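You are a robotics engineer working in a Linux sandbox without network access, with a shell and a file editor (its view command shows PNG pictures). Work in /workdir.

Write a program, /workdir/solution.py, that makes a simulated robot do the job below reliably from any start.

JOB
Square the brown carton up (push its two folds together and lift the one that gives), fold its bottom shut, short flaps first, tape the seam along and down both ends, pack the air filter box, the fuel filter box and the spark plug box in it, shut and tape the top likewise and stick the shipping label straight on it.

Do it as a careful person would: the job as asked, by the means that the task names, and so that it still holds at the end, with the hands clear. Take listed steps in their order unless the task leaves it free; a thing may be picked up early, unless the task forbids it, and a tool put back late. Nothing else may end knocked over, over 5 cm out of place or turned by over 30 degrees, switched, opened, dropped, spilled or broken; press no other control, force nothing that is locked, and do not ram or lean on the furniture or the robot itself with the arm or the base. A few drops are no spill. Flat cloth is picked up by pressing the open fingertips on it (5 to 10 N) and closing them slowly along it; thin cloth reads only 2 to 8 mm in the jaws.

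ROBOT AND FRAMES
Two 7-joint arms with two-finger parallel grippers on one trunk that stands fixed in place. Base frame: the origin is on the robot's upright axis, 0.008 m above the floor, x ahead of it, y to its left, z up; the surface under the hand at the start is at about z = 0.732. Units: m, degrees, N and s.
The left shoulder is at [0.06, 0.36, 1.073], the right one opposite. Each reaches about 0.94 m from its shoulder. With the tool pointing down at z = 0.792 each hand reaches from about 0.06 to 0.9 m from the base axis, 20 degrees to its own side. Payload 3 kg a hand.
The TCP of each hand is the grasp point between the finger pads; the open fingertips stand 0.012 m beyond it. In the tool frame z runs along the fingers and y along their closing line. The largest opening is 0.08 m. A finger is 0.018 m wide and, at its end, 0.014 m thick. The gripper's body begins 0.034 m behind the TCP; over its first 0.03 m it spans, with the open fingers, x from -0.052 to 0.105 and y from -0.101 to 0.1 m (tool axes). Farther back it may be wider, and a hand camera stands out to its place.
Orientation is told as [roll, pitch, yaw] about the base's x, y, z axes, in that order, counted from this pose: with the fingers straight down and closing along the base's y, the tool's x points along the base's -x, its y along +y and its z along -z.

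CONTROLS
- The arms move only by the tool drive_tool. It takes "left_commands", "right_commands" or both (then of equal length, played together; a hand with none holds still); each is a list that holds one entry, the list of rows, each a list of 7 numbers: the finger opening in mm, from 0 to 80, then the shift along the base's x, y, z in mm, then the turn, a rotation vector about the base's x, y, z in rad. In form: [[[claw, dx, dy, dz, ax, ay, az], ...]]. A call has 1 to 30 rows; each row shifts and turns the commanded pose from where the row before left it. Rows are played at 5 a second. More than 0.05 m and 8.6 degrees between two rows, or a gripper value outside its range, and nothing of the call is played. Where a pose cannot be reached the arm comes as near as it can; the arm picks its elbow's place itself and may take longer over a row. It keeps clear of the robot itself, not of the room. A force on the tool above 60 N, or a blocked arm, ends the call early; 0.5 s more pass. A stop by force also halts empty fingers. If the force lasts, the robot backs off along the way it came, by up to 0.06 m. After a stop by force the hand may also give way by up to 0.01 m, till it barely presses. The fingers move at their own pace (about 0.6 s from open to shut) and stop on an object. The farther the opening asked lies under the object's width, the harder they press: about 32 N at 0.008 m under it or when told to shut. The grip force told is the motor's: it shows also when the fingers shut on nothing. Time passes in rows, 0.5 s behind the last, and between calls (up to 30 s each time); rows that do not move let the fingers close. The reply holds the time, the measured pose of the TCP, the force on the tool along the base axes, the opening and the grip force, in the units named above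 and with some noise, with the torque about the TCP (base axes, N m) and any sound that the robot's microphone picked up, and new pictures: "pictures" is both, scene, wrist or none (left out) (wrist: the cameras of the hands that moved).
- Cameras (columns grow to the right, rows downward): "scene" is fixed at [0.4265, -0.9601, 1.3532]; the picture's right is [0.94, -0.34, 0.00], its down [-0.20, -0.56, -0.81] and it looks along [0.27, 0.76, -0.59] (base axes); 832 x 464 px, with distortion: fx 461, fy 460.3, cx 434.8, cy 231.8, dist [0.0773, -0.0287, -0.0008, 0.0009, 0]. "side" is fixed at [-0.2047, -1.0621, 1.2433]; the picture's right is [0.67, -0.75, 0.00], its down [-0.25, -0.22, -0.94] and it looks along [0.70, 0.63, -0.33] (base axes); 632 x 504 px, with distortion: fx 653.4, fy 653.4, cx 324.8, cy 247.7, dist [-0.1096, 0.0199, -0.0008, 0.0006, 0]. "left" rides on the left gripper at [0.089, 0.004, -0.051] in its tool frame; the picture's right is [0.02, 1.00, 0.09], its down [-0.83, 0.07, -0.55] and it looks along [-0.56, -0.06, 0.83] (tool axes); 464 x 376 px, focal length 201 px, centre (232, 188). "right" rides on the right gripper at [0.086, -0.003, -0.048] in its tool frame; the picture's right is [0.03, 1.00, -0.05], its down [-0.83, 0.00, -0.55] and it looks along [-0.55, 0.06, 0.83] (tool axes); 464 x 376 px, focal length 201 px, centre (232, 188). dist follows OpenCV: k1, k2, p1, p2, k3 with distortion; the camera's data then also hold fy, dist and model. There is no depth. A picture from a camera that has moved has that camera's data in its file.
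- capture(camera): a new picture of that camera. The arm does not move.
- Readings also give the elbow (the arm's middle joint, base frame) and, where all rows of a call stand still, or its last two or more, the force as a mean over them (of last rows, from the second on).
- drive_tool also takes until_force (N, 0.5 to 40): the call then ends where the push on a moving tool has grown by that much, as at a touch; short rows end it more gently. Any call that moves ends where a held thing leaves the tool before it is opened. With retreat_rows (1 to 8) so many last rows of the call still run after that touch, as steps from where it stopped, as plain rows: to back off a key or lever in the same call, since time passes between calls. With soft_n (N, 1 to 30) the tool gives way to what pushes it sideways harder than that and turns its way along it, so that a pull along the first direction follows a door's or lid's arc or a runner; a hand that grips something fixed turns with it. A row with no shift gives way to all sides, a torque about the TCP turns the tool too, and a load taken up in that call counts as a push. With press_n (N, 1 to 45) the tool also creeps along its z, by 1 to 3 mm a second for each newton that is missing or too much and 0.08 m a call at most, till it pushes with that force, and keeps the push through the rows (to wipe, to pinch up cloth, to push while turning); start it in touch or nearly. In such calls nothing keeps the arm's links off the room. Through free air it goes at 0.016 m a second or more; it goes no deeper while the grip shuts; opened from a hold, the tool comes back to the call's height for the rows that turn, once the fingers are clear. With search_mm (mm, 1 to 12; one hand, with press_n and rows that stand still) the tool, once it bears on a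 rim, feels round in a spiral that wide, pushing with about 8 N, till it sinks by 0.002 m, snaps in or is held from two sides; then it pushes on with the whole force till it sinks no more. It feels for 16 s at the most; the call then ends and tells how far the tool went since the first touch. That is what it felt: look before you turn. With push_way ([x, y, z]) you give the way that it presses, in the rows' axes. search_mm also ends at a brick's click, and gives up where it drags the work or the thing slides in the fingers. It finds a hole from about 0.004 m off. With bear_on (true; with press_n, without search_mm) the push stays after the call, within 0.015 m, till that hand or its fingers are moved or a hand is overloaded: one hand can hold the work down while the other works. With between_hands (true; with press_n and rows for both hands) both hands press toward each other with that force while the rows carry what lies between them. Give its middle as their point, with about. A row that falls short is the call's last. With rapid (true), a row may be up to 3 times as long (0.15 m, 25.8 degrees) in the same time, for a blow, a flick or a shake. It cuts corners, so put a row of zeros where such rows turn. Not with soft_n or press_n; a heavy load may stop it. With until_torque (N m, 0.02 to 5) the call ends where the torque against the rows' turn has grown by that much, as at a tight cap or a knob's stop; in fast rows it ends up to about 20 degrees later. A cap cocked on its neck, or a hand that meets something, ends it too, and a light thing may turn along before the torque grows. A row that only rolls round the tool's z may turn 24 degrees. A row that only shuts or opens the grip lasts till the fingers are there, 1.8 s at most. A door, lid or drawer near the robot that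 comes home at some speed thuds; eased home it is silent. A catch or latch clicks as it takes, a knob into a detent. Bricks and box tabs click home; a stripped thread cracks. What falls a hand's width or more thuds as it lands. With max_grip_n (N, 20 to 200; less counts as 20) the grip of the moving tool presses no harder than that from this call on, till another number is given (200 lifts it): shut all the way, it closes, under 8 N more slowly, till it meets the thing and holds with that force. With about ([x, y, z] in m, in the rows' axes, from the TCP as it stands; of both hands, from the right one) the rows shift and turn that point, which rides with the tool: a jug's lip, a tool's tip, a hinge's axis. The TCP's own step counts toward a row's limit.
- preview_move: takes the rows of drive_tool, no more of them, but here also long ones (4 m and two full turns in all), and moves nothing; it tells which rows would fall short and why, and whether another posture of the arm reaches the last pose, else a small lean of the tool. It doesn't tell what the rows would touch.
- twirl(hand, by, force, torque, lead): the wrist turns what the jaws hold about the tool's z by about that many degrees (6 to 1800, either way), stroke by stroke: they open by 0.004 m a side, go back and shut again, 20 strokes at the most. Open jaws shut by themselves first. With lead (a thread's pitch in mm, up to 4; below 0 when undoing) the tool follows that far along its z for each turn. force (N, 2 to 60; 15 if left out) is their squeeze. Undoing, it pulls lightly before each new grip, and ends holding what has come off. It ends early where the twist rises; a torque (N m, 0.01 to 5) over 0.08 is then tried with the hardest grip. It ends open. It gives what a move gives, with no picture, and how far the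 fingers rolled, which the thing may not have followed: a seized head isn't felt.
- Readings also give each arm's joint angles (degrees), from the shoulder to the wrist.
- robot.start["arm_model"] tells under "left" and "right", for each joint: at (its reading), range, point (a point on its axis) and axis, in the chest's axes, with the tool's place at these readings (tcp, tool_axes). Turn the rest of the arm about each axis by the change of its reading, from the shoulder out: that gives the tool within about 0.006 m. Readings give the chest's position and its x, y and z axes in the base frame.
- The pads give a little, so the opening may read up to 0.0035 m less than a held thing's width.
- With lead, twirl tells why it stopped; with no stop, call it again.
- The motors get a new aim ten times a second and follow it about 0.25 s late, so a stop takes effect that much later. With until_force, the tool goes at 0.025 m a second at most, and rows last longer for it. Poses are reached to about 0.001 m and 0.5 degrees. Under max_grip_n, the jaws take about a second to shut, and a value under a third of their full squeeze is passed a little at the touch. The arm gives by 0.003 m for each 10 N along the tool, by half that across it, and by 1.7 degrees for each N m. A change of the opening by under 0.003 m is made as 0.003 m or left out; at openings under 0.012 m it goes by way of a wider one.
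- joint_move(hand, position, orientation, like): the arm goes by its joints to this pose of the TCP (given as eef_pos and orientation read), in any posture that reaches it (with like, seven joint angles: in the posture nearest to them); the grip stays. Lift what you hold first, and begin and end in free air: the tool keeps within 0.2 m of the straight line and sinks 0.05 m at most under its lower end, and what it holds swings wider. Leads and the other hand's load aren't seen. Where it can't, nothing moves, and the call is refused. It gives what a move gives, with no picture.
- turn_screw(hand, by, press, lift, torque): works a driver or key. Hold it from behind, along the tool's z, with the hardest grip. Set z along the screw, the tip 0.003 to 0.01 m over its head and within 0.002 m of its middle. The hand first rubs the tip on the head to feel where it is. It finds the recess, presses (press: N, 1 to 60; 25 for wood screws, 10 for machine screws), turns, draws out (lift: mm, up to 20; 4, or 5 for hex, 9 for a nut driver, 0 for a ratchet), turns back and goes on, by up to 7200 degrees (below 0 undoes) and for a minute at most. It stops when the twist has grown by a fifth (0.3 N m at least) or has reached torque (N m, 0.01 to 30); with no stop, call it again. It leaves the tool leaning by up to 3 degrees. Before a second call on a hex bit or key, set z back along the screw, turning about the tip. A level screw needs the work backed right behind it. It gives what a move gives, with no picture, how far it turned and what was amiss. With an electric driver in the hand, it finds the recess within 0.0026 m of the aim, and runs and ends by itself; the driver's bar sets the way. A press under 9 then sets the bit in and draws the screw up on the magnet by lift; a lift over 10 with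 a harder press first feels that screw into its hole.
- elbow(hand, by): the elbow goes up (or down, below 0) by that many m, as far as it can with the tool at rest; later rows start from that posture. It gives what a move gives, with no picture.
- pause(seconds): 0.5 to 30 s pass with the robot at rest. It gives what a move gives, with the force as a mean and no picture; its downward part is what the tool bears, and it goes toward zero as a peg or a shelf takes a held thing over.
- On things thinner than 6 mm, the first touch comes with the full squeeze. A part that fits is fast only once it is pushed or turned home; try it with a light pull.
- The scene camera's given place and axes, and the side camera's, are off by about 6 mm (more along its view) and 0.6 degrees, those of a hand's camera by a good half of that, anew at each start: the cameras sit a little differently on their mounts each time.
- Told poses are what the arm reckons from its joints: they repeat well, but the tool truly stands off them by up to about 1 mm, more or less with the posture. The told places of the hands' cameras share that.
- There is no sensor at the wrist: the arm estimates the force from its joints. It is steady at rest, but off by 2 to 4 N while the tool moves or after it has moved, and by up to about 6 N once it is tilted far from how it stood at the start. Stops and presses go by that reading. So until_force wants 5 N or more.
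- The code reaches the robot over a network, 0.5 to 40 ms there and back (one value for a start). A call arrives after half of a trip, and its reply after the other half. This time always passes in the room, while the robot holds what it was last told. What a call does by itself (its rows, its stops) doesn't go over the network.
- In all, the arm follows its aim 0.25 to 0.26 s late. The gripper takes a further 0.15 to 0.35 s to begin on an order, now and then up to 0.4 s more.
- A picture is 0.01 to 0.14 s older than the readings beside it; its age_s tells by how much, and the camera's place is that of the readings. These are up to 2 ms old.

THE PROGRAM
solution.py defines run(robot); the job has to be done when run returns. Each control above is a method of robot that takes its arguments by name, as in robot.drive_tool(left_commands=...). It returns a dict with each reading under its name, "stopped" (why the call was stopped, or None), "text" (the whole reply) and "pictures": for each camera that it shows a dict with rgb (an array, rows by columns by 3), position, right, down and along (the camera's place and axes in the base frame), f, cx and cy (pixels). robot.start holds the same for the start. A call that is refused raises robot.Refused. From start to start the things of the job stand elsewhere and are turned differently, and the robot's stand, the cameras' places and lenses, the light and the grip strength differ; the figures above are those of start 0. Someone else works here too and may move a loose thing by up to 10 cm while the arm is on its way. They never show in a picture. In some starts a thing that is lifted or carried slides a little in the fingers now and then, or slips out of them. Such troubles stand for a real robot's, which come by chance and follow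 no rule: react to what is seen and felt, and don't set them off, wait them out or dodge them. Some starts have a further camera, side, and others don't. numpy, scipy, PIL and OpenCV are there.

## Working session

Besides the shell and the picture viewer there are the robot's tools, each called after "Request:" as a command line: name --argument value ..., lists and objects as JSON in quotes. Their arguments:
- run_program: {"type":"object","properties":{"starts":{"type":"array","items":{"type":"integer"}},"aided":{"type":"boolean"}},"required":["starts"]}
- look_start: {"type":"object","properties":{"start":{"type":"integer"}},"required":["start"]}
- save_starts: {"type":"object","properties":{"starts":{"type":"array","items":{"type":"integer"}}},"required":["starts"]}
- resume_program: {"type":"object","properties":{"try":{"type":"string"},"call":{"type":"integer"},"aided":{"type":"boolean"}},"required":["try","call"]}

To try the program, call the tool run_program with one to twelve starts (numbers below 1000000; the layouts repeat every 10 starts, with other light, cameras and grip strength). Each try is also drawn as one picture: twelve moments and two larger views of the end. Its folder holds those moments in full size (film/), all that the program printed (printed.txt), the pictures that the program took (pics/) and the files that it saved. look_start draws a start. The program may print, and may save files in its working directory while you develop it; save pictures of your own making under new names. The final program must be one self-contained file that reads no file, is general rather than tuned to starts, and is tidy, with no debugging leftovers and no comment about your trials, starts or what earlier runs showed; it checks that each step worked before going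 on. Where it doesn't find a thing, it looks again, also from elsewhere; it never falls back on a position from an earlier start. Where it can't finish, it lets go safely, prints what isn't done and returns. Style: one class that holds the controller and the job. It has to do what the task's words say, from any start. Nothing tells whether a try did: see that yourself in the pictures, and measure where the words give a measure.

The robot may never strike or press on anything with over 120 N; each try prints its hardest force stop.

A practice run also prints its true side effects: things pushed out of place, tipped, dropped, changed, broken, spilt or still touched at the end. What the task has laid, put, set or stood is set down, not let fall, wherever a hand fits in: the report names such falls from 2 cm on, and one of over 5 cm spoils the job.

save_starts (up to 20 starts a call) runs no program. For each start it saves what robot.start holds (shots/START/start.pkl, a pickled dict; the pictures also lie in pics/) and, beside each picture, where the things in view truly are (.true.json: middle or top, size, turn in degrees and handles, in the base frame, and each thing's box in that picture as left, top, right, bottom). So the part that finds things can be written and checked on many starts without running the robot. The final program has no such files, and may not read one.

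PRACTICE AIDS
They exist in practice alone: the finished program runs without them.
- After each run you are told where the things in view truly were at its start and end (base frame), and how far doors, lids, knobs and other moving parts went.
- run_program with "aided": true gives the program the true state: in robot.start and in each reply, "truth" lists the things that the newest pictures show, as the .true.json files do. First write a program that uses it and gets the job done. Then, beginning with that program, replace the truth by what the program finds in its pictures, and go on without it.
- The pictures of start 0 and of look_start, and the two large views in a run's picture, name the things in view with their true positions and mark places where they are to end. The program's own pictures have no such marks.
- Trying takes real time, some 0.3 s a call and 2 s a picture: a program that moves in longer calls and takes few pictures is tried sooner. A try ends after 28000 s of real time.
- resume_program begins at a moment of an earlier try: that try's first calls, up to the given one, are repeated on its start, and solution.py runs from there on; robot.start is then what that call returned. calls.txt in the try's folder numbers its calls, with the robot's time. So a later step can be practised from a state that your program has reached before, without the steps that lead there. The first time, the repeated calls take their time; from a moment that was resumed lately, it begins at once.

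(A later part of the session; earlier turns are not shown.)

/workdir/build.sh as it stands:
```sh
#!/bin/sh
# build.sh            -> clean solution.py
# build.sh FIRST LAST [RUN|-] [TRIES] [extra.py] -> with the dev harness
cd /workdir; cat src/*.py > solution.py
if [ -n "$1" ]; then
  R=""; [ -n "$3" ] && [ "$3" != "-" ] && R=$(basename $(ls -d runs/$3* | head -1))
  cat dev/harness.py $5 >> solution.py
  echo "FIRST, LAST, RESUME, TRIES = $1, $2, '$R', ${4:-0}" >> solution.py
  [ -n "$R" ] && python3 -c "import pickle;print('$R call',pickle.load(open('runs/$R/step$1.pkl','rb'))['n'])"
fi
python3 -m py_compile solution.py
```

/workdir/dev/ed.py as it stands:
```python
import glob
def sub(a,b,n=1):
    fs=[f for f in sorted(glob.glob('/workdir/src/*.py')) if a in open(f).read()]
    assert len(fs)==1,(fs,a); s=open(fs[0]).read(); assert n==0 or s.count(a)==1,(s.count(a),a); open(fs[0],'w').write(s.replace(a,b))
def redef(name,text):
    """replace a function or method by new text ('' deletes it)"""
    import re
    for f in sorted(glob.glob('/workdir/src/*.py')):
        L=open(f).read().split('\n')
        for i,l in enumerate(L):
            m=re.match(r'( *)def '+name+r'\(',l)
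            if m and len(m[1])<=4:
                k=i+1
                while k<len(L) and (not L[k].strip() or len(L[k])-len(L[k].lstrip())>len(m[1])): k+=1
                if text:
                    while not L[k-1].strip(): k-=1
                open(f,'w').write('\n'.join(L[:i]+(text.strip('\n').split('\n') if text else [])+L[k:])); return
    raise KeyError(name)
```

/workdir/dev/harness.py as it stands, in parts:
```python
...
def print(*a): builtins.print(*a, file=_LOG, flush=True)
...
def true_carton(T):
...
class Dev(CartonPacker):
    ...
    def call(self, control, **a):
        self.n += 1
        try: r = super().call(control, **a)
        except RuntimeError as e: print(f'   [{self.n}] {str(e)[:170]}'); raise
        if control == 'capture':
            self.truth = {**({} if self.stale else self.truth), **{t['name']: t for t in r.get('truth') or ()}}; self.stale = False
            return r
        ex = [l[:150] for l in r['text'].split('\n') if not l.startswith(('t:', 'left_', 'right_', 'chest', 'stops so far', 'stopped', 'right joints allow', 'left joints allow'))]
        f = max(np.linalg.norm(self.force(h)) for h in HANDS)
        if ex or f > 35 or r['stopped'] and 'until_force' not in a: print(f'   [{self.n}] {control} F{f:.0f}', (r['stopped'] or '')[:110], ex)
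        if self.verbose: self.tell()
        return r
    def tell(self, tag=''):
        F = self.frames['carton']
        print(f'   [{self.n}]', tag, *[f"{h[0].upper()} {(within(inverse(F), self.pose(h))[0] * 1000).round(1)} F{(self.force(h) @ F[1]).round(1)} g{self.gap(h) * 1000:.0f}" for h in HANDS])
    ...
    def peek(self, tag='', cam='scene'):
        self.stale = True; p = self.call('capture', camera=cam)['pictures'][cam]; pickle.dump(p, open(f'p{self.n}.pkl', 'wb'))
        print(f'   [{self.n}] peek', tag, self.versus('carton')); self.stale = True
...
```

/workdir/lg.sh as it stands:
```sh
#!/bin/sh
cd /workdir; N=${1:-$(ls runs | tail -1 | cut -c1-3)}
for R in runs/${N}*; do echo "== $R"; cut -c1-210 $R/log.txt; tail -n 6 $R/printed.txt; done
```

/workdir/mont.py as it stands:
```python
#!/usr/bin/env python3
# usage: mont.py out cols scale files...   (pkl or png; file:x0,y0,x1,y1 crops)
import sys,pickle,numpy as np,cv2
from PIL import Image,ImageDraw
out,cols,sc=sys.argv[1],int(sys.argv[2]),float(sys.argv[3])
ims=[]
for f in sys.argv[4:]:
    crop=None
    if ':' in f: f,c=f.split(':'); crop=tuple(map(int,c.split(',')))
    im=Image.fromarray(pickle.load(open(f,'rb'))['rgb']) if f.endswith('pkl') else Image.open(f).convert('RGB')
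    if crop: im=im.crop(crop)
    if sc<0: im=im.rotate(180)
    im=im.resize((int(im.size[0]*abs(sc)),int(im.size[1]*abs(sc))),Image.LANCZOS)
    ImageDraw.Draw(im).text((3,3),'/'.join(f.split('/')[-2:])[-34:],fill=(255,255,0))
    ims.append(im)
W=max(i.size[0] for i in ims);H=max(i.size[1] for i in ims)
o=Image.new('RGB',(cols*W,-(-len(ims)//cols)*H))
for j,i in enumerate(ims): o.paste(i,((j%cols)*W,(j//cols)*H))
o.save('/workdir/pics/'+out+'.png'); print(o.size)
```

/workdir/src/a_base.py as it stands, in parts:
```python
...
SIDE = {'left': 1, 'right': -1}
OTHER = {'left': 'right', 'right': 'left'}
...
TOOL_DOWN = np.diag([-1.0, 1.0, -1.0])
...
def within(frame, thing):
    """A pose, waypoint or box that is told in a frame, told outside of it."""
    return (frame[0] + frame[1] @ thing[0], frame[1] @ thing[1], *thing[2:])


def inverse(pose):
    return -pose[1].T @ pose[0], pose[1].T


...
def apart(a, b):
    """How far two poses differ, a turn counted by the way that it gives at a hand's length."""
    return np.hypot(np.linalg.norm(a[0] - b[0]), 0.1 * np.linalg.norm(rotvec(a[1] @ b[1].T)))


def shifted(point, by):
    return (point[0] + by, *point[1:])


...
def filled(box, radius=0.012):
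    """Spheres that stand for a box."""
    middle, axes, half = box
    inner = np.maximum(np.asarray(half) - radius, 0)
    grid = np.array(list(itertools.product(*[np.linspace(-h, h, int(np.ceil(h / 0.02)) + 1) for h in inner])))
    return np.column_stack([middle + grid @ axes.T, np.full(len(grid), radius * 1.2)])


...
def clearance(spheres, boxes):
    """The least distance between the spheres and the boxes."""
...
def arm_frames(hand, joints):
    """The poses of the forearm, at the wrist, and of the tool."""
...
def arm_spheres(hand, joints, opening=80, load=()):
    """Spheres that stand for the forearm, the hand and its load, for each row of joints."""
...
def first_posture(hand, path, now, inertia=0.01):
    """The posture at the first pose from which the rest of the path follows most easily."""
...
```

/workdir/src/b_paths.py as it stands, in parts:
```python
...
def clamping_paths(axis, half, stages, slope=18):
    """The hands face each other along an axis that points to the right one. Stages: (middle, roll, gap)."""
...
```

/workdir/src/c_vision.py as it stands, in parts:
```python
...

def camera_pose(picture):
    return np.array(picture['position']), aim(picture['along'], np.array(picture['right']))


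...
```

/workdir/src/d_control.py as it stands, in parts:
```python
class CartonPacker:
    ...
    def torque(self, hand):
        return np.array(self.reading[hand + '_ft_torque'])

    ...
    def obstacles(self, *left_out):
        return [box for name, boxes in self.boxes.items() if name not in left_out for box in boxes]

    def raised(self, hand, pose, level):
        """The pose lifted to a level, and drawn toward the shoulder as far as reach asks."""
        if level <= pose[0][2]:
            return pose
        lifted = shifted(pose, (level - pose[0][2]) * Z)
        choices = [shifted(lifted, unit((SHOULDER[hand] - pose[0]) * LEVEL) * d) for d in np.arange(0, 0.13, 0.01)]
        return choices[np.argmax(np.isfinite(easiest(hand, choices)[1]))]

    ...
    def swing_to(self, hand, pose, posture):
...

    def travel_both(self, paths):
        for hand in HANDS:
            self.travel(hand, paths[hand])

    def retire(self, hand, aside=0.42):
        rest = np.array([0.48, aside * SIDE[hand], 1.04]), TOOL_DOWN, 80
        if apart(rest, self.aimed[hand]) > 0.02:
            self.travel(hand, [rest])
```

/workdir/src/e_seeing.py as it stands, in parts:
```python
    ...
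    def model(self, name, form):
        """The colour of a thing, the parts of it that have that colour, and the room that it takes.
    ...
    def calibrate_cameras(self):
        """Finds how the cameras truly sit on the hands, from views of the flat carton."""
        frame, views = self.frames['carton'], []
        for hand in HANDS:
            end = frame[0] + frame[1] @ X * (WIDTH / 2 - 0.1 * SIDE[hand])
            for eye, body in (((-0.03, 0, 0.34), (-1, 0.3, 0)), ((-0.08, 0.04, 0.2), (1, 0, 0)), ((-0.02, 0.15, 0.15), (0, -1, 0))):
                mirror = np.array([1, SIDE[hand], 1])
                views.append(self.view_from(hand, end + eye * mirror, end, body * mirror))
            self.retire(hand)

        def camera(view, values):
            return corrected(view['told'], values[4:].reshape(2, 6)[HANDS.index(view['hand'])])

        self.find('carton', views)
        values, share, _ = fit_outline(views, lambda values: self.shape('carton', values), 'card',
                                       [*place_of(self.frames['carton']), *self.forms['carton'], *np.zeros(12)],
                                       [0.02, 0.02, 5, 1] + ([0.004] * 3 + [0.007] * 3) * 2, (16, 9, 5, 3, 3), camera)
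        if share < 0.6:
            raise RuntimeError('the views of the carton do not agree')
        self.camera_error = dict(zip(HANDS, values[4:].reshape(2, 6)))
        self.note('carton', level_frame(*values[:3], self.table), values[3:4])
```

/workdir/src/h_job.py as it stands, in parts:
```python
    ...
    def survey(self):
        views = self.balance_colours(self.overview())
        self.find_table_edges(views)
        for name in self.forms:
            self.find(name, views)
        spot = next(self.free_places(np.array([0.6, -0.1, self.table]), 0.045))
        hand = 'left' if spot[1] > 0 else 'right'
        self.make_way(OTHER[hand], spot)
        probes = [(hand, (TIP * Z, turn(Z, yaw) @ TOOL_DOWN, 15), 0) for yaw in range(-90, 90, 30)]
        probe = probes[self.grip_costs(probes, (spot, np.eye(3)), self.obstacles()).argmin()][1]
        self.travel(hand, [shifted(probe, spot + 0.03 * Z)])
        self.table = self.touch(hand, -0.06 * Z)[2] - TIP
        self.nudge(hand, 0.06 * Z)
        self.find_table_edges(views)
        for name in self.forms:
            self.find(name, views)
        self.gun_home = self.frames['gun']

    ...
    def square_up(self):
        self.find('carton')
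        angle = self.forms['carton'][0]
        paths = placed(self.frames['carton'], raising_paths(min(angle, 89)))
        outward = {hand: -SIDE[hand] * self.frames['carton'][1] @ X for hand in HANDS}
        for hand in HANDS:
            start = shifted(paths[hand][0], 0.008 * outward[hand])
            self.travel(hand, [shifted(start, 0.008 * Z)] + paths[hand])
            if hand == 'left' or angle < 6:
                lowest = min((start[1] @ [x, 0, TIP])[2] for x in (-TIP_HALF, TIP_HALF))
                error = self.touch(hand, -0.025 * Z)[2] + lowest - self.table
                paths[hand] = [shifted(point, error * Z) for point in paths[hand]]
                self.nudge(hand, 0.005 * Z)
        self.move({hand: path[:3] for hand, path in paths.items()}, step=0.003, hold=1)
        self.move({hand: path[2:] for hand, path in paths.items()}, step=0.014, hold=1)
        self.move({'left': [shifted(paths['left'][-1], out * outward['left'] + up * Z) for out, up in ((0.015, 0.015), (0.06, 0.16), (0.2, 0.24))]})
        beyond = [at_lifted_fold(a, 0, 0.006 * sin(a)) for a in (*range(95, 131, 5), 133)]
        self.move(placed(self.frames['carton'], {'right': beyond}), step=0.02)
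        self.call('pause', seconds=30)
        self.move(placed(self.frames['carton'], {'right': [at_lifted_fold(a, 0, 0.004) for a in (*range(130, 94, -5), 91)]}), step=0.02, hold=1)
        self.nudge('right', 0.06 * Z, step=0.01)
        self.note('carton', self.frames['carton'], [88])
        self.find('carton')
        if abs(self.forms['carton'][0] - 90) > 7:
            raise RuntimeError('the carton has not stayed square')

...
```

View /workdir/runs/047_start16/film.png

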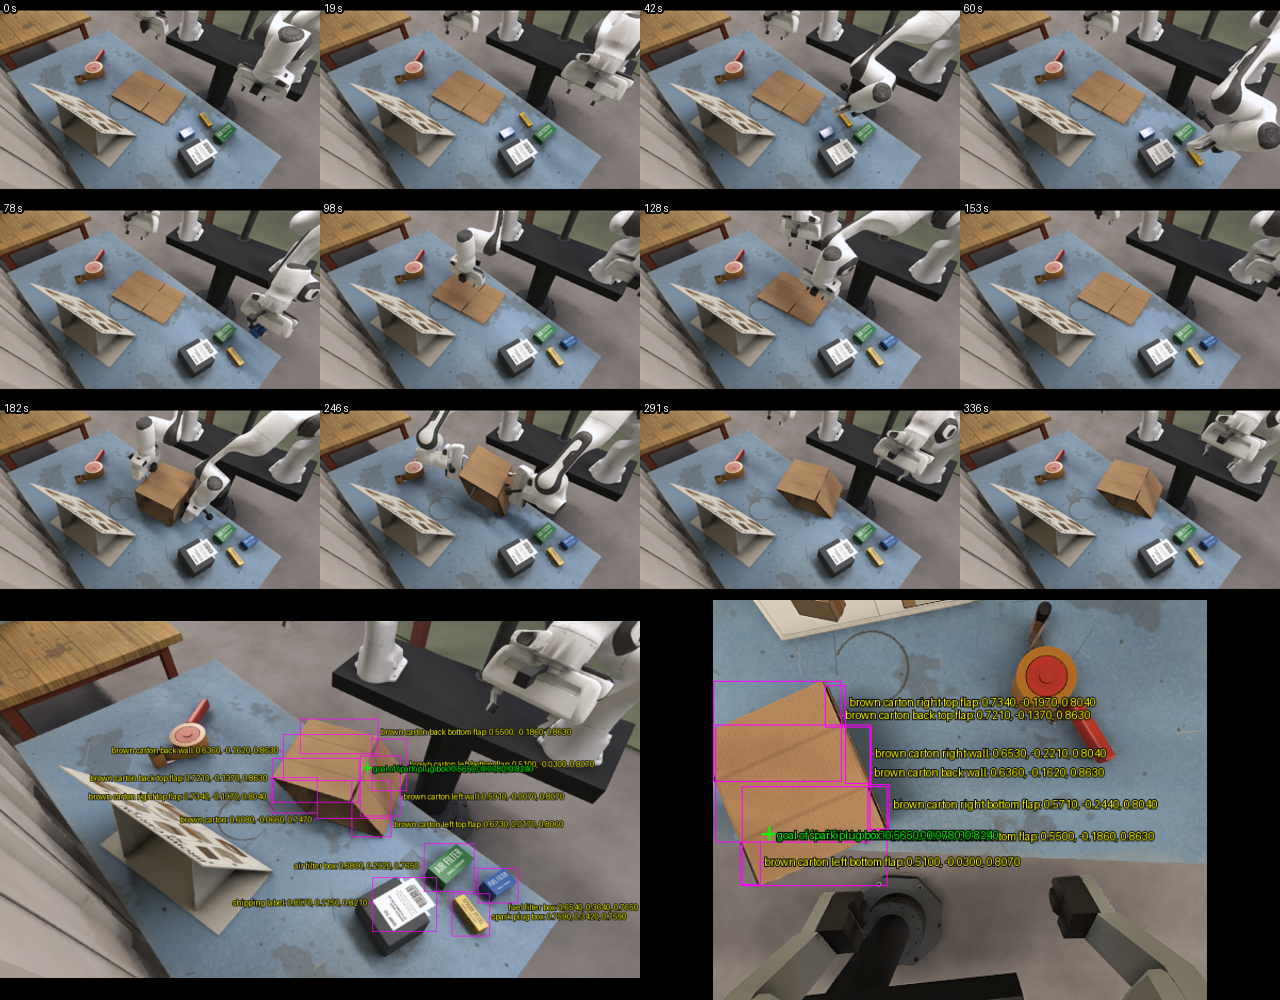

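```bash
cd /workdir && sed -n '59,68p;116,132p' runs/047_start16/calls.txt | tr '\n' ';'; ls runs/047_start16/film; R=runs/047_start16; python3 mont.py out 4 0.8 $R/v{68,71,74,79,82,85,113,116,127,131}.pkl
```

```text
59 111.4 s drive_tool;60 111.4 s capture;61 118.4 s drive_tool;62 119.8 s drive_tool;63 121.1 s drive_tool;64 123.2 s drive_tool;65 124.0 s drive_tool;66 124.0 s capture;67 128.2 s joint_move;68 129.0 s drive_tool;116 233.2 s drive_tool;117 236.2 s joint_move;118 237.3 s drive_tool;119 239.8 s drive_tool;120 245.7 s drive_tool;121 248.9 s drive_tool;122 250.2 s drive_tool;123 254.4 s joint_move;124 255.5 s drive_tool;125 255.6 s capture;126 256.9 s drive_tool;127 262.1 s joint_move;128 263.2 s drive_tool;129 263.3 s capture;130 267.4 s joint_move;131 268.1 s drive_tool;132 268.1 s capture;00_0s.png
01_19s.png
02_42s.png
03_60s.png
04_78s.png
05_98s.png
06_128s.png
07_153s.png
08_182s.png
09_246s.png
10_291s.png
11_336s.png
(1484, 900)
```

View /workdir/pics/out.png

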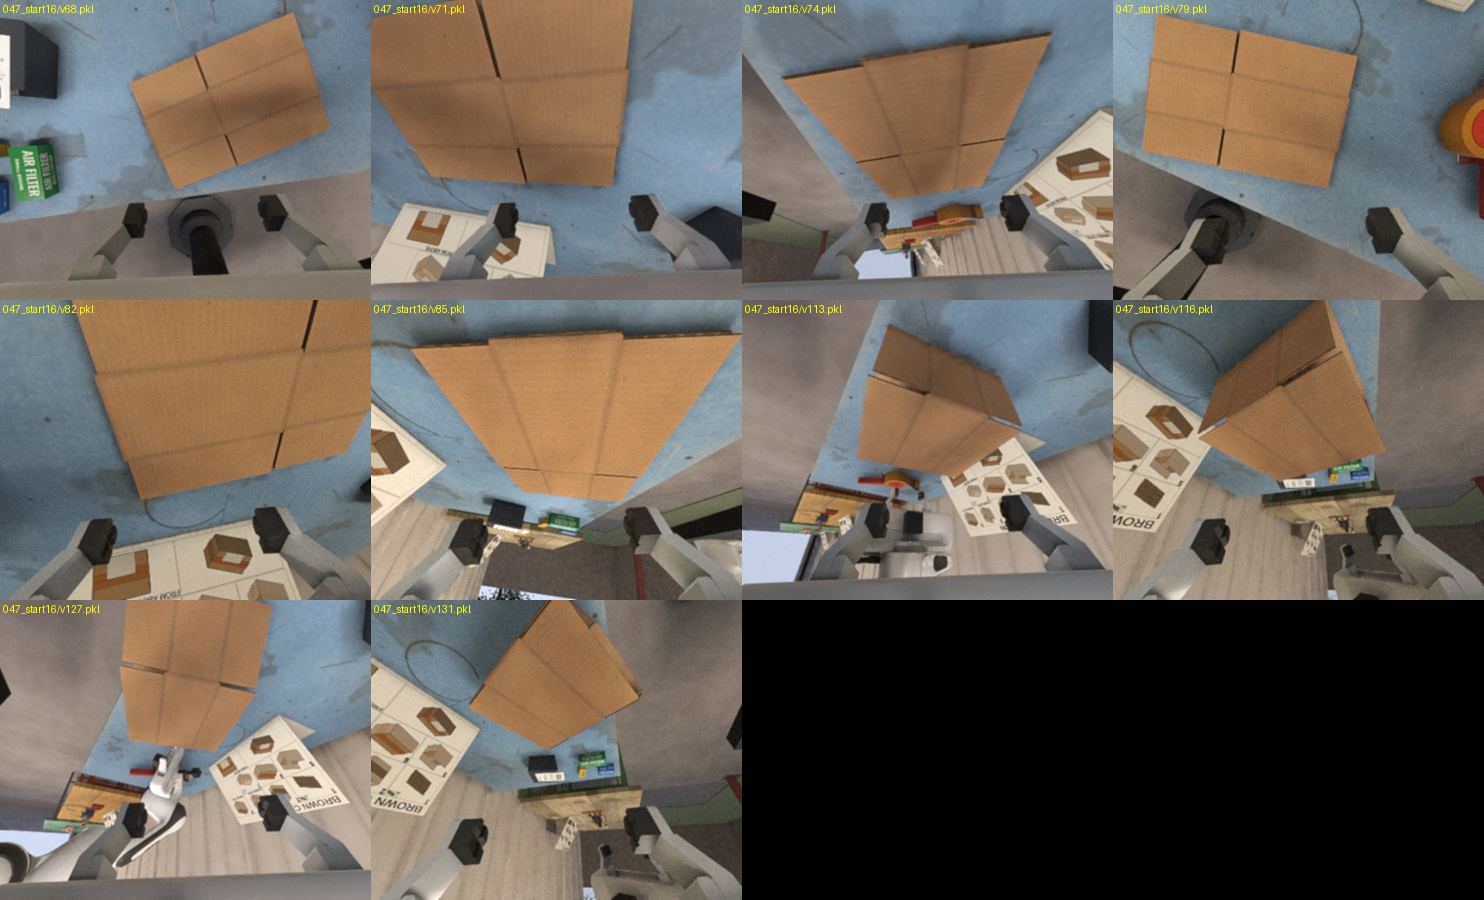

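```bash
cd /workdir && R=runs/047_start16; python3 mont.py out 2 1.3 $R/film/09_246s.png:150,0,750,400 runs/021_start16/tscene.pkl:150,0,750,400; cut -c1-200 runs/021_start16/log.txt | head -20
```

```text
(1560, 520)
   TEXT ['taken']
  CARTON lying [ 0.707  -0.1934  0.824 ] u [ 0.071 -0.997  0.   ] top [0.997 0.071 0.   ] th 92.5 {}
  jm left [ 20.  31.  -1. 101. 101.  65.  28.] 0.24 [18.4, 31.0, 0.1, 100.5, 100.3, 64.6, 27.9] [ 0.0003 -0.0001 -0.0003]
  jm right [-24.  41.   6.  84.  67.  99.  32.] 0.17 [-24.9, 41.5, 7.0, 83.5, 66.8, 98.4, 32.3] [0.0008 0.0004 0.0006]
[27] pre t=102.2 stop=None
     left [0.6991, -0.0523, 0.8179] [-64.9, 67.6, 31.0] F [0.2, 2.4, -0.6] T [-0.18, 0.26, 0.04] gap 0.05 0.0 q [20.3, 56.7, 2.3, 86.0, 107.3, 63.7, 14.7]
     right [0.7192, -0.3347, 0.8183] [65.0, 67.6, -22.8] F [1.5, 2.8, 0.1] T [-0.24, 0.16, 0.48] gap 0.05 0.0 q [-21.1, 60.9, 7.8, 79.0, 66.0, 89.4, 19.7]
[28] sq L [0.7025, -0.0669, 0.8174] F[0.4, 14.4, 1.1] R [0.7185, -0.32, 0.818] F[2.3, -10.8, -0.7]
  CARTON sq [ 0.7086 -0.1935  0.824 ] u [ 0.061 -0.998  0.001] top [ 0.998  0.061 -0.001] th 91.0 {}
[30] turned t=110.5 stop=None
     left [0.6276, -0.0147, 0.9125] [86.5, 19.7, 173.8] F [0.1, 15.8, -1.8] T [-0.29, 0.38, -0.16] gap 0.05 0.4 q [13.4, 40.8, 4.8, 103.4, 96.0, 77.8, 105.5]
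     right [0.644, -0.2676, 0.9128] [-86.3, 19.6, -165.7] F [2.3, -11.7, -0.5] T [0.01, -0.07, 0.29] gap 0.05 0.2 q [-14.8, 45.0, 4.2, 95.5, 66.5, 100.7, 107.5]
  CARTON turned [ 0.6425 -0.1404  0.9147] u [ 0.059 -0.998  0.006] top [ 0.001 -0.006 -1.   ] th 91.1 {}
[32] down L [0.6278, -0.0143, 0.8704] F[0.1, 17.2, 1.2] R [0.6439, -0.2677, 0.8698] F[1.6, -12.9, 1.1]
  CARTON stood [ 0.6405 -0.1405  0.872 ] u [ 0.068 -0.998  0.   ] top [ 0.001 -0.    -1.   ] th 90.8 {'ft': 1.1}
MARK stood 35
```

View /workdir/pics/out.png

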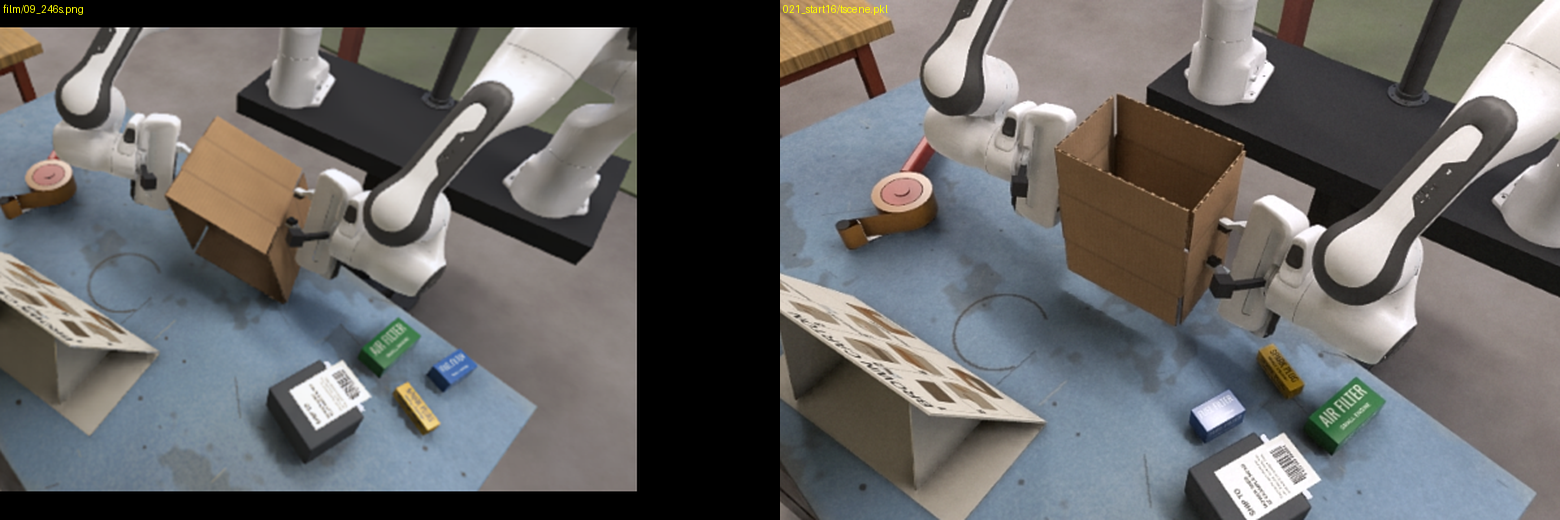

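```bash
cd /workdir && python3 - <<'E'
exec(open('/workdir/dev/ed.py').read())
redef('travel','''    def route(self, hand, path):
        """The lowest way to the start of a path that is clear, or else the clearest, and its distance from the other arm."""
        now, other, routes = self.joints(hand), self.arm(OTHER[hand], self.joints(OTHER[hand])[None])[0], []
        carried = self.held.get(hand, [None])[0]
        for level in self.table + np.r_[0, np.arange(0.12, 0.46, 0.04)]:
            up, over = self.raised(hand, self.aimed[hand], level), self.raised(hand, path[0], level)
            begin = now if level <= self.aimed[hand][0][2] else first_posture(hand, [up], now, 10)
            joints = np.linspace(begin, first_posture(hand, [over] + path, now), 25)
            spheres, (places, axes) = self.arm(hand, joints), arm_frames(hand, joints)[1]
            if carried:
                sag = (np.linspace(up[0], over[0], 25) - places) * Z
                places, spheres[..., :3] = places + sag, spheres[..., :3] + sag[:, None]
            whole = np.vstack([*spheres, spheres[-1] + np.r_[path[0][0] - over[0], 0]])[:, None]
            distance = (np.linalg.norm(whole[..., :3] - other[:, :3], axis=-1) - whole[..., 3] - other[:, 3]).min()
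            room = min(clearance(spheres, self.obstacles(*[load[0] for load in self.held.values()])),
                       (spheres[..., 2] - spheres[..., 3]).min() - self.table + 0.01)
            routes.append((min(room, 0.025), distance, up, list(zip(places, axes))[3:-1:3] + [over], joints[-1]))
            if min(room, distance) > 0.025:
                break
        return max(routes, key=lambda route: route[0] + min(route[1], 0.025))[1:]

    def travel(self, hand, path, beside=False):
        """Goes through free air to the start of a path. The other arm makes way, unless it works beside this one."""
        path = [(*path[i], self.aimed[hand][2])[:3] for i in np.unique(np.linspace(0, len(path) - 1, 5).astype(int))]
        distance, up, across, posture = self.route(hand, path)
        for aside in () if beside else (0.42, 0.7):
            if distance < 0.05:
                self.retire(OTHER[hand], aside)
                distance, up, across, posture = self.route(hand, path)
        if up[0][2] > self.aimed[hand][0][2] + 0.001:
            self.move({hand: [up]})
        if hand in self.held or apart(up, across[-1]) < 0.05 or not self.swing_to(hand, across[-1], posture):
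            if distance < 0:
                raise RuntimeError('the arms are in each other\\'s way')
            self.move({hand: across if apart(up, across[-1]) > 0.05 else across[-1:]}, step=0.025)
        if apart(self.aimed[hand], path[0]) > 0.0001 or self.aimed[hand][2] != path[0][2]:
            self.move({hand: [path[0]]})''')
redef('retire','''    def retire(self, hand, aside=0.42):
        self.travel(hand, [(np.array([0.45, aside * SIDE[hand], 1.04]), TOOL_DOWN, 80)], beside=True)''')
redef('travel_both','''    def travel_both(self, paths):
        self.travel('left', paths['left'])
        self.travel('right', paths['right'], beside=True)''')
sub('''    def raised(self''','''    def arm(self, hand, joints):
        """The spheres of an arm with what it holds, for each row of joints."""
        load = ()
        if hand in self.held:
            name, grip = self.held[hand]
            load = np.vstack([filled(within(inverse(grip), box)) for box in self.model(name, self.forms[name])[2]])
        return arm_spheres(hand, joints, self.aimed[hand][2], load)

    def raised(self''')
redef('make_way','')
import re
for f in glob.glob('/workdir/src/*.py'):
    s=open(f).read(); open(f,'w').write(re.sub(r' *self\.make_way\(.*\n','',s))
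sub("self.travel(hand, [shifted(start, 0.008 * Z)] + paths[hand])","self.travel(hand, [shifted(start, 0.008 * Z)] + paths[hand], beside=hand == 'right')")
sub("            self.retire(hand)\n\n        def camera","\n        def camera")
s=open('/workdir/dev/harness.py').read().replace("except RuntimeError as e: print(","except RuntimeError as e: self.n -= 1; print("); open('/workdir/dev/harness.py','w').write(s)
import pickle
p=pickle.load(open('/workdir/runs/047_start16/step5.pkl','rb')); p['n']=114; pickle.dump(p,open('/workdir/runs/047_start16/step5.pkl','wb'))
E
cat > dev/x1.py <<'E'
_move = Dev.move
def move(self, paths, **k):
    if len(paths) == 2 and len(paths['left']) > 15:
        self.tell(); self.peek()
        for i in (0, 1, 6, 11, 16):
            _move(self, {h: p[i:i + (5 if i else 1)] for h, p in paths.items()}, **k); self.tell(); self.peek()
            print(true_carton(self.truth)[1][:, 1], np.degrees(self.joints('left')), np.degrees(self.joints('right')))
        return False
    return _move(self, paths, **k)
Dev.move = move
E
./build.sh 5 6 047 1 dev/x1.py
```

```text
047_start16 call 114
```

Request:
resume_program --try "047_start16" --call 114 --aided true

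```text
start 16: the program ran to its end; ended at 290 s after 43 calls; force stops 1, the hardest at 73 N; side effects: none; picture: runs/048_start16/film.png
truly, at the start (base frame, m): brown carton middle [0.703, -0.138, 0.747], turned -86.0 degrees; air filter box middle [0.68, 0.252, 0.765], turned 167.0 degrees; brown carton inside top [0.658, -0.141, 0.824], turned -86.0 degrees; fuel filter box middle [0.796, 0.106, 0.765], turned 158.0 degrees; spark plug box middle [0.667, 0.14, 0.759], turned 64.0 degrees; shipping label middle [0.857, 0.215, 0.821], turned -112.0 degrees; brown carton back bottom flap middle [0.625, -0.294, 0.756], turned to 0.0 degrees (shut 90.0, open 0.0); brown carton right bottom flap middle [0.632, -0.328, 0.75], turned to -0.0 degrees (shut 90.0, open 0.0); brown carton back wall middle [0.714, -0.287, 0.756], turned to 178.0 degrees (shut 90.0, open 0.0); brown carton right wall middle [0.716, -0.322, 0.75], turned to 2.0 degrees (shut 90.0, open 0.0); brown carton front bottom flap middle [0.614, -0.144, 0.747], turned to 0.0 degrees (shut 90.0, open 0.0); brown carton left bottom flap middle [0.616, -0.109, 0.754], turned to 0.0 degrees (shut 90.0, open 0.0); brown carton back top flap middle [0.802, -0.281, 0.756], turned to 0.0 degrees (shut 90.0, open 0.0); brown carton left wall middle [0.7, -0.103, 0.754], turned to 2.0 degrees (shut 90.0, open 0.0); brown carton right top flap middle [0.801, -0.316, 0.75], turned to -0.0 degrees (shut 90.0, open 0.0); label feeder middle [0.881, 0.205, 0.783], turned -112.0 degrees
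truly, at the end (base frame, m): brown carton middle [0.616, -0.062, 0.747], turned -74.0 degrees; air filter box middle [0.68, 0.252, 0.765], turned 167.0 degrees; brown carton inside top [0.573, -0.074, 0.824], turned -74.0 degrees; fuel filter box middle [0.654, 0.364, 0.765], turned 159.0 degrees; spark plug box middle [0.759, 0.342, 0.759], turned 64.0 degrees; shipping label middle [0.857, 0.215, 0.821], turned -112.0 degrees; brown carton back bottom flap middle [0.558, -0.184, 0.861], turned to 0.1 degrees (shut 90.0, open 0.0); brown carton right bottom flap middle [0.579, -0.242, 0.803], turned to -0.1 degrees (shut 90.0, open 0.0); brown carton left wall middle [0.599, -0.004, 0.806], turned to 47.2 degrees (shut 90.0, open 0.0); brown carton back wall middle [0.644, -0.16, 0.861], turned to 132.8 degrees (shut 90.0, open 0.0); brown carton left bottom flap middle [0.517, -0.027, 0.806], turned to -0.0 degrees (shut 90.0, open 0.0); brown carton left top flap middle [0.681, 0.019, 0.806], turned to 0.2 degrees (shut 90.0, open 0.0); brown carton right wall middle [0.66, -0.218, 0.803], turned to 47.2 degrees (shut 90.0, open 0.0); brown carton back top flap middle [0.729, -0.136, 0.861], turned to 0.1 degrees (shut 90.0, open 0.0); brown carton right top flap middle [0.742, -0.195, 0.803], turned to -0.1 degrees (shut 90.0, open 0.0)
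truly, parts that move: brown carton back bottom flap turns from 90 (shut) to 0 (open) degrees: 0 at the start, 0 to 0.1 on the way, 0.1 at the end; brown carton right bottom flap turns from 90 (shut) to 0 (open) degrees: -0 at the start, -0.1 to -0 on the way, -0.1 at the end; brown carton back wall turns from 90 (shut) to 0 (open) degrees: 178 at the start, 45.3 to 178 on the way, 132.8 at the end; brown carton right wall turns from 90 (shut) to 0 (open) degrees: 2 at the start, 2 to 134.7 on the way, 47.2 at the end; brown carton front bottom flap turns from 90 (shut) to 0 (open) degrees: 0 at the start, 0 to 0.1 on the way, -0 at the end; brown carton left bottom flap turns from 90 (shut) to 0 (open) degrees: 0 at the start, 0 to 0 on the way, -0 at the end; brown carton back top flap turns from 90 (shut) to 0 (open) degrees: 0 at the start, 0 to 0.1 on the way, 0.1 at the end; brown carton left wall turns from 90 (shut) to 0 (open) degrees: 2 at the start, 2 to 134.7 on the way, 47.2 at the end
```

```bash
cd /workdir && ./lg.sh
```

```text
== runs/048_start16
STEP 5 standing it bottom up (call 114, t 229, cpu 0)
   [119]  L [-128.2    3.2   74.3] F[-17.5  -0.3   2.8] g50 R [126.9   1.9  74.3] F[12.9  1.6 -1.7] g50
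   [120] peek  true th 91.0 at [0.5 1.3 1.4] yaw -0.6
   [121]  L [-128.3    3.3  164.5] F[-16.2   0.6  -3. ] g50 R [127.2   1.9 165.5] F[12.5  2.7 -1.6] g50
   [122] peek  true th 90.4 at [ 0.6  1.1 92. ] yaw -0.5
[ 0.9966  0.0819 -0.0021] [ 26.5  35.7  -8.9 105.8 106.2  61.   19.8] [-11.3  38.9   7.1  99.9  72.3  76.7  21.9]
   [123]  L [-115.2  -15.8  165.9] F[-2.7  0.9  1. ] g50 R [124.4 -10.7 165.3] F[-0.2  3.5 -1.8] g50
   [124] peek  true th 71.7 at [ -8.5 -17.2  27.8] yaw 0.8
[ 0.9945  0.1047 -0.0009] [ 27.4  35.6  -9.  105.4 101.2  63.9  44.4] [-9.9 40.8  5.2 95.9 65.9 83.4 45.9]
   [125]  L [-110.   -33.1  166.1] F[-3.9  1.9  1.1] g50 R [129.6 -24.1 165.8] F[-0.6  0.8  0.1] g50
   [126] peek  true th 65.4 at [-11.4 -27.5  31.8] yaw 0.5
[ 0.9951  0.0992 -0.0018] [ 25.6  36.   -7.3 105.3  97.1  68.3  67. ] [-9.4 44.   3.5 90.6 60.9 92.2 68.3]
   [127]  L [-103.6  -50.5  167.5] F[-3.9  4.4 -0.8] g50 R [135.  -36.2 166.6] F[ 0.7  1.8 -0.2] g50
   [128] peek  true th 56.4 at [-17.5 -39.2  37.9] yaw 4.1
[0.9866 0.1633 0.0032] [ 23.4  36.9  -5.1 105.3  95.8  73.6  87.8] [ -9.6  47.9   2.5  85.3  58.8 101.3  89.6]
   [129]  L [-97.4 -68.2 168.4] F[-3.3  2.1 -0.3] g50 R [139.5 -48.5 168.1] F[ 0.2  1.4 -0.5] g50
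   [130] peek  true th 46.5 at [-25.6 -58.9  44.2] yaw 11.4
[ 0.958   0.2866 -0.0005] [ 22.2  38.2  -4.  105.9  97.3  79.9 107.3] [-10.2  52.3   2.   80.3  58.7 110.4 111.3]
  [139] carton v[135, 139] [0.11, 0.2] NOT FOUND
  [147] carton v[141, 143, 145, 147] [0.09, 0.12] NOT FOUND
  [155] carton v[149, 151, 153, 155] [0.11, 0.19] NOT FOUND
stand_on_flaps: the carton is not to be found
Traceback (most recent call last):
  File "solution.py", line 1372, in run
    try: self.attempt(*step, **({'tries': TRIES} if TRIES else {}))
         ~~~~~~~~~~~~^^^^^^^^^^^^^^^^^^^^^^^^^^^^^^^^^^^^^^^^^^^^^^
  File "solution.py", line 1160, in attempt
    raise RuntimeError(trouble) from None
RuntimeError: the carton is not to be found
```

```bash
cd /workdir && cat > dev/x1.py <<'E'
_move = Dev.move
def move(self, paths, **k):
    if len(paths) == 2 and len(paths['left']) > 15:
        for i in (0, 0, 0, 1, 2, 3, 4, 5):
            _move(self, {h: p[i:i + 1] for h, p in paths.items()}, **k); self.tell(); self.peek()
            print(true_carton(self.truth)[1][:, :2].T.ravel(), self.torque('left'), self.torque('right'))
        raise KeyError
    return _move(self, paths, **k)
Dev.move = move
E
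./build.sh 5 6 047 1 dev/x1.py
```

```text
047_start16 call 114
```

Request:
resume_program --try "047_start16" --call 114 --aided true

```text
start 16: the program ran to its end; ended at 245 s after 21 calls; force stops 0; side effects: spares carton right is still touched; spares carton back is still touched; spares carton left is still touched; spares carton right top is still touched; picture: runs/049_start16/film.png
truly, at the start (base frame, m): brown carton middle [0.703, -0.138, 0.747], turned -86.0 degrees; air filter box middle [0.68, 0.252, 0.765], turned 167.0 degrees; brown carton inside top [0.658, -0.141, 0.824], turned -86.0 degrees; fuel filter box middle [0.796, 0.106, 0.765], turned 158.0 degrees; spark plug box middle [0.667, 0.14, 0.759], turned 64.0 degrees; shipping label middle [0.857, 0.215, 0.821], turned -112.0 degrees; brown carton back bottom flap middle [0.625, -0.294, 0.756], turned to 0.0 degrees (shut 90.0, open 0.0); brown carton right bottom flap middle [0.632, -0.328, 0.75], turned to -0.0 degrees (shut 90.0, open 0.0); brown carton back wall middle [0.714, -0.287, 0.756], turned to 178.0 degrees (shut 90.0, open 0.0); brown carton right wall middle [0.716, -0.322, 0.75], turned to 2.0 degrees (shut 90.0, open 0.0); brown carton front bottom flap middle [0.614, -0.144, 0.747], turned to 0.0 degrees (shut 90.0, open 0.0); brown carton left bottom flap middle [0.616, -0.109, 0.754], turned to 0.0 degrees (shut 90.0, open 0.0); brown carton back top flap middle [0.802, -0.281, 0.756], turned to 0.0 degrees (shut 90.0, open 0.0); brown carton left wall middle [0.7, -0.103, 0.754], turned to 2.0 degrees (shut 90.0, open 0.0); brown carton right top flap middle [0.801, -0.316, 0.75], turned to -0.0 degrees (shut 90.0, open 0.0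); label feeder middle [0.881, 0.205, 0.783], turned -112.0 degrees
truly, at the end (base frame, m): brown carton middle [0.661, -0.103, 0.775], turned -84.0 degrees; air filter box middle [0.68, 0.252, 0.765], turned 167.0 degrees; brown carton inside top [0.615, -0.088, 0.849], turned -84.0 degrees; fuel filter box middle [0.654, 0.364, 0.765], turned 159.0 degrees; spark plug box middle [0.759, 0.342, 0.759], turned 64.0 degrees; shipping label middle [0.857, 0.215, 0.821], turned -112.0 degrees; brown carton right wall middle [0.673, -0.217, 0.88], turned to 70.1 degrees (shut 90.0, open 0.0); brown carton right top flap middle [0.757, -0.208, 0.879], turned to 0.0 degrees (shut 90.0, open 0.0); brown carton left wall middle [0.651, -0.001, 0.824], turned to 70.1 degrees (shut 90.0, open 0.0); brown carton right bottom flap middle [0.588, -0.225, 0.879], turned to 0.0 degrees (shut 90.0, open 0.0); brown carton left top flap middle [0.735, 0.007, 0.824], turned to 0.0 degrees (shut 90.0, open 0.0); brown carton back wall middle [0.662, -0.115, 0.928], turned to 109.9 degrees (shut 90.0, open 0.0); brown carton left bottom flap middle [0.566, -0.01, 0.824], turned to -0.0 degrees (shut 90.0, open 0.0); brown carton back top flap middle [0.751, -0.106, 0.928], turned to 0.0 degrees (shut 90.0, open 0.0); brown carton back bottom flap middle [0.574, -0.124, 0.928], turned to 0.0 degrees (shut 90.0, open 0.0); brown carton front top flap middle [0.749, -0.094, 0.776], turned to 1.3 degrees (shut 90.0, open 0.0)
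truly, parts that move: brown carton back bottom flap turns from 90 (shut) to 0 (open) degrees: 0 at the start, 0 to 0 on the way, 0 at the end; brown carton right bottom flap turns from 90 (shut) to 0 (open) degrees: -0 at the start, -0 to -0 on the way, 0 at the end; brown carton back wall turns from 90 (shut) to 0 (open) degrees: 178 at the start, 88.1 to 178 on the way, 109.9 at the end; brown carton right wall turns from 90 (shut) to 0 (open) degrees: 2 at the start, 2 to 91.9 on the way, 70.1 at the end; brown carton front bottom flap turns from 90 (shut) to 0 (open) degrees: 0 at the start, 0 to 0.1 on the way, 0.1 at the end; brown carton left bottom flap turns from 90 (shut) to 0 (open) degrees: 0 at the start, 0 to 0 on the way, -0 at the end; brown carton back top flap turns from 90 (shut) to 0 (open) degrees: 0 at the start, 0 to 0 on the way, 0 at the end; brown carton left wall turns from 90 (shut) to 0 (open) degrees: 2 at the start, 2 to 91.9 on the way, 70.1 at the end
```

```bash
cd /workdir && ./lg.sh | head -28
```

```text
== runs/049_start16
STEP 5 standing it bottom up (call 114, t 229, cpu 0)
   [120]  L [-126.7    2.5  163.9] F[-10.    0.1  -4.1] g50 R [127.2   2.6 165.6] F[ 7.6  4.2 -1. ] g50
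   [121] peek  true th 79.8 at [-5.3 -0.3 80.4] yaw 0.8
[ 0.104  -0.9881  0.1134  0.9945  0.1045 -0.001 ] [-0.46  0.26 -0.26] [0.15 0.24 0.61]
   [122]  L [-123.8    1.1  164.2] F[-9.8 -2.7 -4. ] g50 R [123.5   2.5 165.6] F[ 6.5  5.  -0.3] g50
   [123] peek  true th 65.9 at [-24.3  -2.5  79.1] yaw 2.0
[ 0.1251 -0.9804  0.1523  0.9917  0.1281  0.0103] [-0.31  0.34 -0.13] [0.13 0.21 0.51]
   [124]  L [-123.7    1.1  164.1] F[-9.7 -2.7 -4. ] g50 R [123.5   2.5 165.7] F[ 6.4  5.1 -0.6] g50
   [125] peek  true th 65.8 at [-24.6  -2.7  79.1] yaw 2.2
[ 0.1271 -0.9802  0.1516  0.9914  0.1302  0.0105] [-0.31  0.34 -0.12] [0.14 0.23 0.48]
   [126]  L [-118.6   -1.7  165.8] F[-2.2  1.  -0.8] g50 R [118.3  -0.7 165.7] F[-1.9  2.3 -1. ] g50
   [127] peek  true th 66.5 at [-11.3  -9.6  38.4] yaw 3.1
[ 0.1372 -0.9363  0.3234  0.9902  0.1377 -0.0214] [-0.27  0.29 -0.04] [-0.05  0.08  0.59]
   [128]  L [-117.9   -5.2  165.7] F[-4.1  0.4 -1.3] g50 R [120.   -3.4 165.5] F[-2.4  1.3 -0.2] g50
   [129] peek  true th 68.2 at [-10.5 -12.7  35.6] yaw 3.1
[ 0.1382 -0.9437  0.3006  0.9901  0.1391 -0.0182] [-0.36  0.26 -0.01] [-0.11  0.    0.38]
   [130]  L [-117.3   -8.7  166. ] F[-1.9  0.9 -3.3] g50 R [121.2  -5.7 165.7] F[-0.4  1.8 -0.9] g50
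   [131] peek  true th 68.3 at [-10.4 -18.6  35.6] yaw 3.7
[ 0.1484 -0.9441  0.2943  0.9889  0.1444 -0.0351] [-0.28  0.35 -0.1 ] [-0.05  0.01  0.42]
   [132]  L [-116.2  -12.5  165.6] F[-3.   2.2 -1.2] g50 R [122.4  -9.1 165.3] F[-0.8  2.3 -0.5] g50
   [133] peek  true th 69.6 at [ -9.7 -18.9  31.7] yaw 3.1
[ 0.1398 -0.9513  0.2748  0.9893  0.1456  0.0007] [-0.23  0.37 -0.08] [-0.17  0.18  0.61]
   [134]  L [-114.4  -15.9  165.9] F[-3.9  1.6 -0.9] g50 R [123.6 -10.9 165.2] F[0.5 1.  0. ] g50
   [135] peek  true th 70.1 at [-10.9 -24.8  29. ] yaw 0.6
[ 0.0974 -0.9627  0.2523  0.995   0.1003 -0.0016] [-0.23  0.26 -0.19] [-0.15  0.05  0.43]
Traceback (most recent call last):
  File "solution.py", line 1372, in run
```

```bash
cd /workdir && cat > dev/x1.py <<'E'
_move = Dev.move
clamping_paths.__defaults__ = (10,)
def move(self, paths, **k):
    if len(paths) == 2 and len(paths['left']) > 15:
        for i in (0, 0, 2, 5, 10, 15, 20):
            _move(self, {h: p[i:i + 1] for h, p in paths.items()}, **k); self.tell(); self.peek()
        raise KeyError
    return _move(self, paths, **k)
Dev.move = move
E
./build.sh 5 6 047 1 dev/x1.py; R=runs/049_start16; python3 mont.py out 3 1.5 runs/048_start16/p122.pkl:300,50,650,300 $R/p121.pkl:300,50,650,300 $R/p123.pkl:300,50,650,300
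```

```text
047_start16 call 114
(1575, 375)
```

Request:
resume_program --try "047_start16" --call 114 --aided true

```text
start 16: the program ran to its end; ended at 246 s after 19 calls; force stops 0; side effects: spares carton right is still touched; spares carton left is still touched; picture: runs/050_start16/film.png
truly, at the start (base frame, m): brown carton middle [0.703, -0.138, 0.747], turned -86.0 degrees; air filter box middle [0.68, 0.252, 0.765], turned 167.0 degrees; brown carton inside top [0.658, -0.141, 0.824], turned -86.0 degrees; fuel filter box middle [0.796, 0.106, 0.765], turned 158.0 degrees; spark plug box middle [0.667, 0.14, 0.759], turned 64.0 degrees; shipping label middle [0.857, 0.215, 0.821], turned -112.0 degrees; brown carton back bottom flap middle [0.625, -0.294, 0.756], turned to 0.0 degrees (shut 90.0, open 0.0); brown carton right bottom flap middle [0.632, -0.328, 0.75], turned to -0.0 degrees (shut 90.0, open 0.0); brown carton back wall middle [0.714, -0.287, 0.756], turned to 178.0 degrees (shut 90.0, open 0.0); brown carton right wall middle [0.716, -0.322, 0.75], turned to 2.0 degrees (shut 90.0, open 0.0); brown carton front bottom flap middle [0.614, -0.144, 0.747], turned to 0.0 degrees (shut 90.0, open 0.0); brown carton left bottom flap middle [0.616, -0.109, 0.754], turned to 0.0 degrees (shut 90.0, open 0.0); brown carton back top flap middle [0.802, -0.281, 0.756], turned to 0.0 degrees (shut 90.0, open 0.0); brown carton left wall middle [0.7, -0.103, 0.754], turned to 2.0 degrees (shut 90.0, open 0.0); brown carton right top flap middle [0.801, -0.316, 0.75], turned to -0.0 degrees (shut 90.0, open 0.0); label feeder middle [0.881, 0.205, 0.783], turned -112.0 degrees
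truly, at the end (base frame, m): brown carton middle [0.561, -0.153, 0.915], turned -81.0 degrees; air filter box middle [0.68, 0.252, 0.765], turned 167.0 degrees; brown carton inside top [0.637, -0.14, 0.96], turned -81.0 degrees; fuel filter box middle [0.654, 0.364, 0.765], turned 159.0 degrees; spark plug box middle [0.759, 0.342, 0.759], turned 64.0 degrees; shipping label middle [0.857, 0.215, 0.821], turned -112.0 degrees; brown carton right wall middle [0.655, -0.247, 0.917], turned to 93.0 degrees (shut 90.0, open 0.0); brown carton left wall middle [0.618, -0.027, 0.914], turned to 93.0 degrees (shut 90.0, open 0.0); brown carton right top flap middle [0.655, -0.248, 0.832], turned to 0.0 degrees (shut 90.0, open 0.0); brown carton left top flap middle [0.618, -0.028, 0.829], turned to -0.0 degrees (shut 90.0, open 0.0); brown carton left bottom flap middle [0.618, -0.026, 0.999], turned to -0.0 degrees (shut 90.0, open 0.0); brown carton right bottom flap middle [0.654, -0.246, 1.002], turned to 0.0 degrees (shut 90.0, open 0.0); brown carton back wall middle [0.711, -0.121, 0.915], turned to 87.0 degrees (shut 90.0, open 0.0); brown carton front top flap middle [0.562, -0.155, 0.826], turned to 0.0 degrees (shut 90.0, open 0.0); brown carton front bottom flap middle [0.561, -0.152, 1.004], turned to 0.1 degrees (shut 90.0, open 0.0); brown carton back top flap middle [0.712, -0.122, 0.826], turned to 0.0 degrees (shut 90.0, open 0.0)
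truly, parts that move: brown carton back bottom flap turns from 90 (shut) to 0 (open) degrees: 0 at the start, 0 to 0 on the way, 0 at the end; brown carton right bottom flap turns from 90 (shut) to 0 (open) degrees: -0 at the start, -0 to -0 on the way, 0 at the end; brown carton back wall turns from 90 (shut) to 0 (open) degrees: 178 at the start, 87 to 178 on the way, 87 at the end; brown carton right wall turns from 90 (shut) to 0 (open) degrees: 2 at the start, 2 to 93 on the way, 93 at the end; brown carton front bottom flap turns from 90 (shut) to 0 (open) degrees: 0 at the start, 0 to 0.1 on the way, 0.1 at the end; brown carton left bottom flap turns from 90 (shut) to 0 (open) degrees: 0 at the start, 0 to 0 on the way, -0 at the end; brown carton back top flap turns from 90 (shut) to 0 (open) degrees: 0 at the start, 0 to 0 on the way, 0 at the end; brown carton left wall turns from 90 (shut) to 0 (open) degrees: 2 at the start, 2 to 93 on the way, 93 at the end
```

```bash
cd /workdir && ./lg.sh | head -17
```

```text
== runs/050_start16
STEP 5 standing it bottom up (call 114, t 229, cpu 0)
   [120]  L [-127.6    4.8  161.9] F[-16.5   0.5  -3.2] g50 R [126.2   2.5 163.4] F[12.7  2.6 -1. ] g50
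   [121] peek  true th 91.2 at [ 1.3  1.5 91.5] yaw -0.7
   [122]  L [-127.7    4.6  162.6] F[-16.2  -0.1  -2.9] g50 R [126.3   2.4 163.8] F[13.   2.5 -1. ] g50
   [123] peek  true th 91.2 at [ 1.2  1.6 92.2] yaw -0.7
   [124]  L [-125.4   -3.3  162.6] F[-16.    0.6  -2.3] g50 R [128.5  -2.  163.5] F[12.2  3.8 -1.9] g50
   [125] peek  true th 91.1 at [  3.1 -16.   93. ] yaw -0.1
   [126]  L [-122.1  -14.3  161.6] F[-16.    1.3  -2. ] g50 R [131.8 -10.2 163. ] F[12.5  2.4 -0.5] g50
   [127] peek  true th 91.3 at [  7.4 -41.   97.5] yaw 0.7
   [128]  L [-116.1  -32.5  162.7] F[-15.6   0.6  -4.3] g50 R [137.6 -23.9 164. ] F[14.1  2.9 -1.1] g50
   [129] peek  true th 92.6 at [ 15.9 -79.7 114.6] yaw 1.7
   [130]  L [-110.2  -49.5  164.1] F[-18.    1.   -3.1] g50 R [143.3 -36.5 165.3] F[13.2  3.  -1.6] g50
   [131] peek  true th 92.6 at [  23.1 -109.1  139.4] yaw 2.7
   [132]  L [-104.6  -67.7  166.1] F[-17.6   1.8  -2.7] g50 R [148.3 -48.4 167.5] F[14.1  3.2 -0.7] g50
   [133] peek  true th 93.0 at [  31.  -128.5  169. ] yaw 4.3
Traceback (most recent call last):
```

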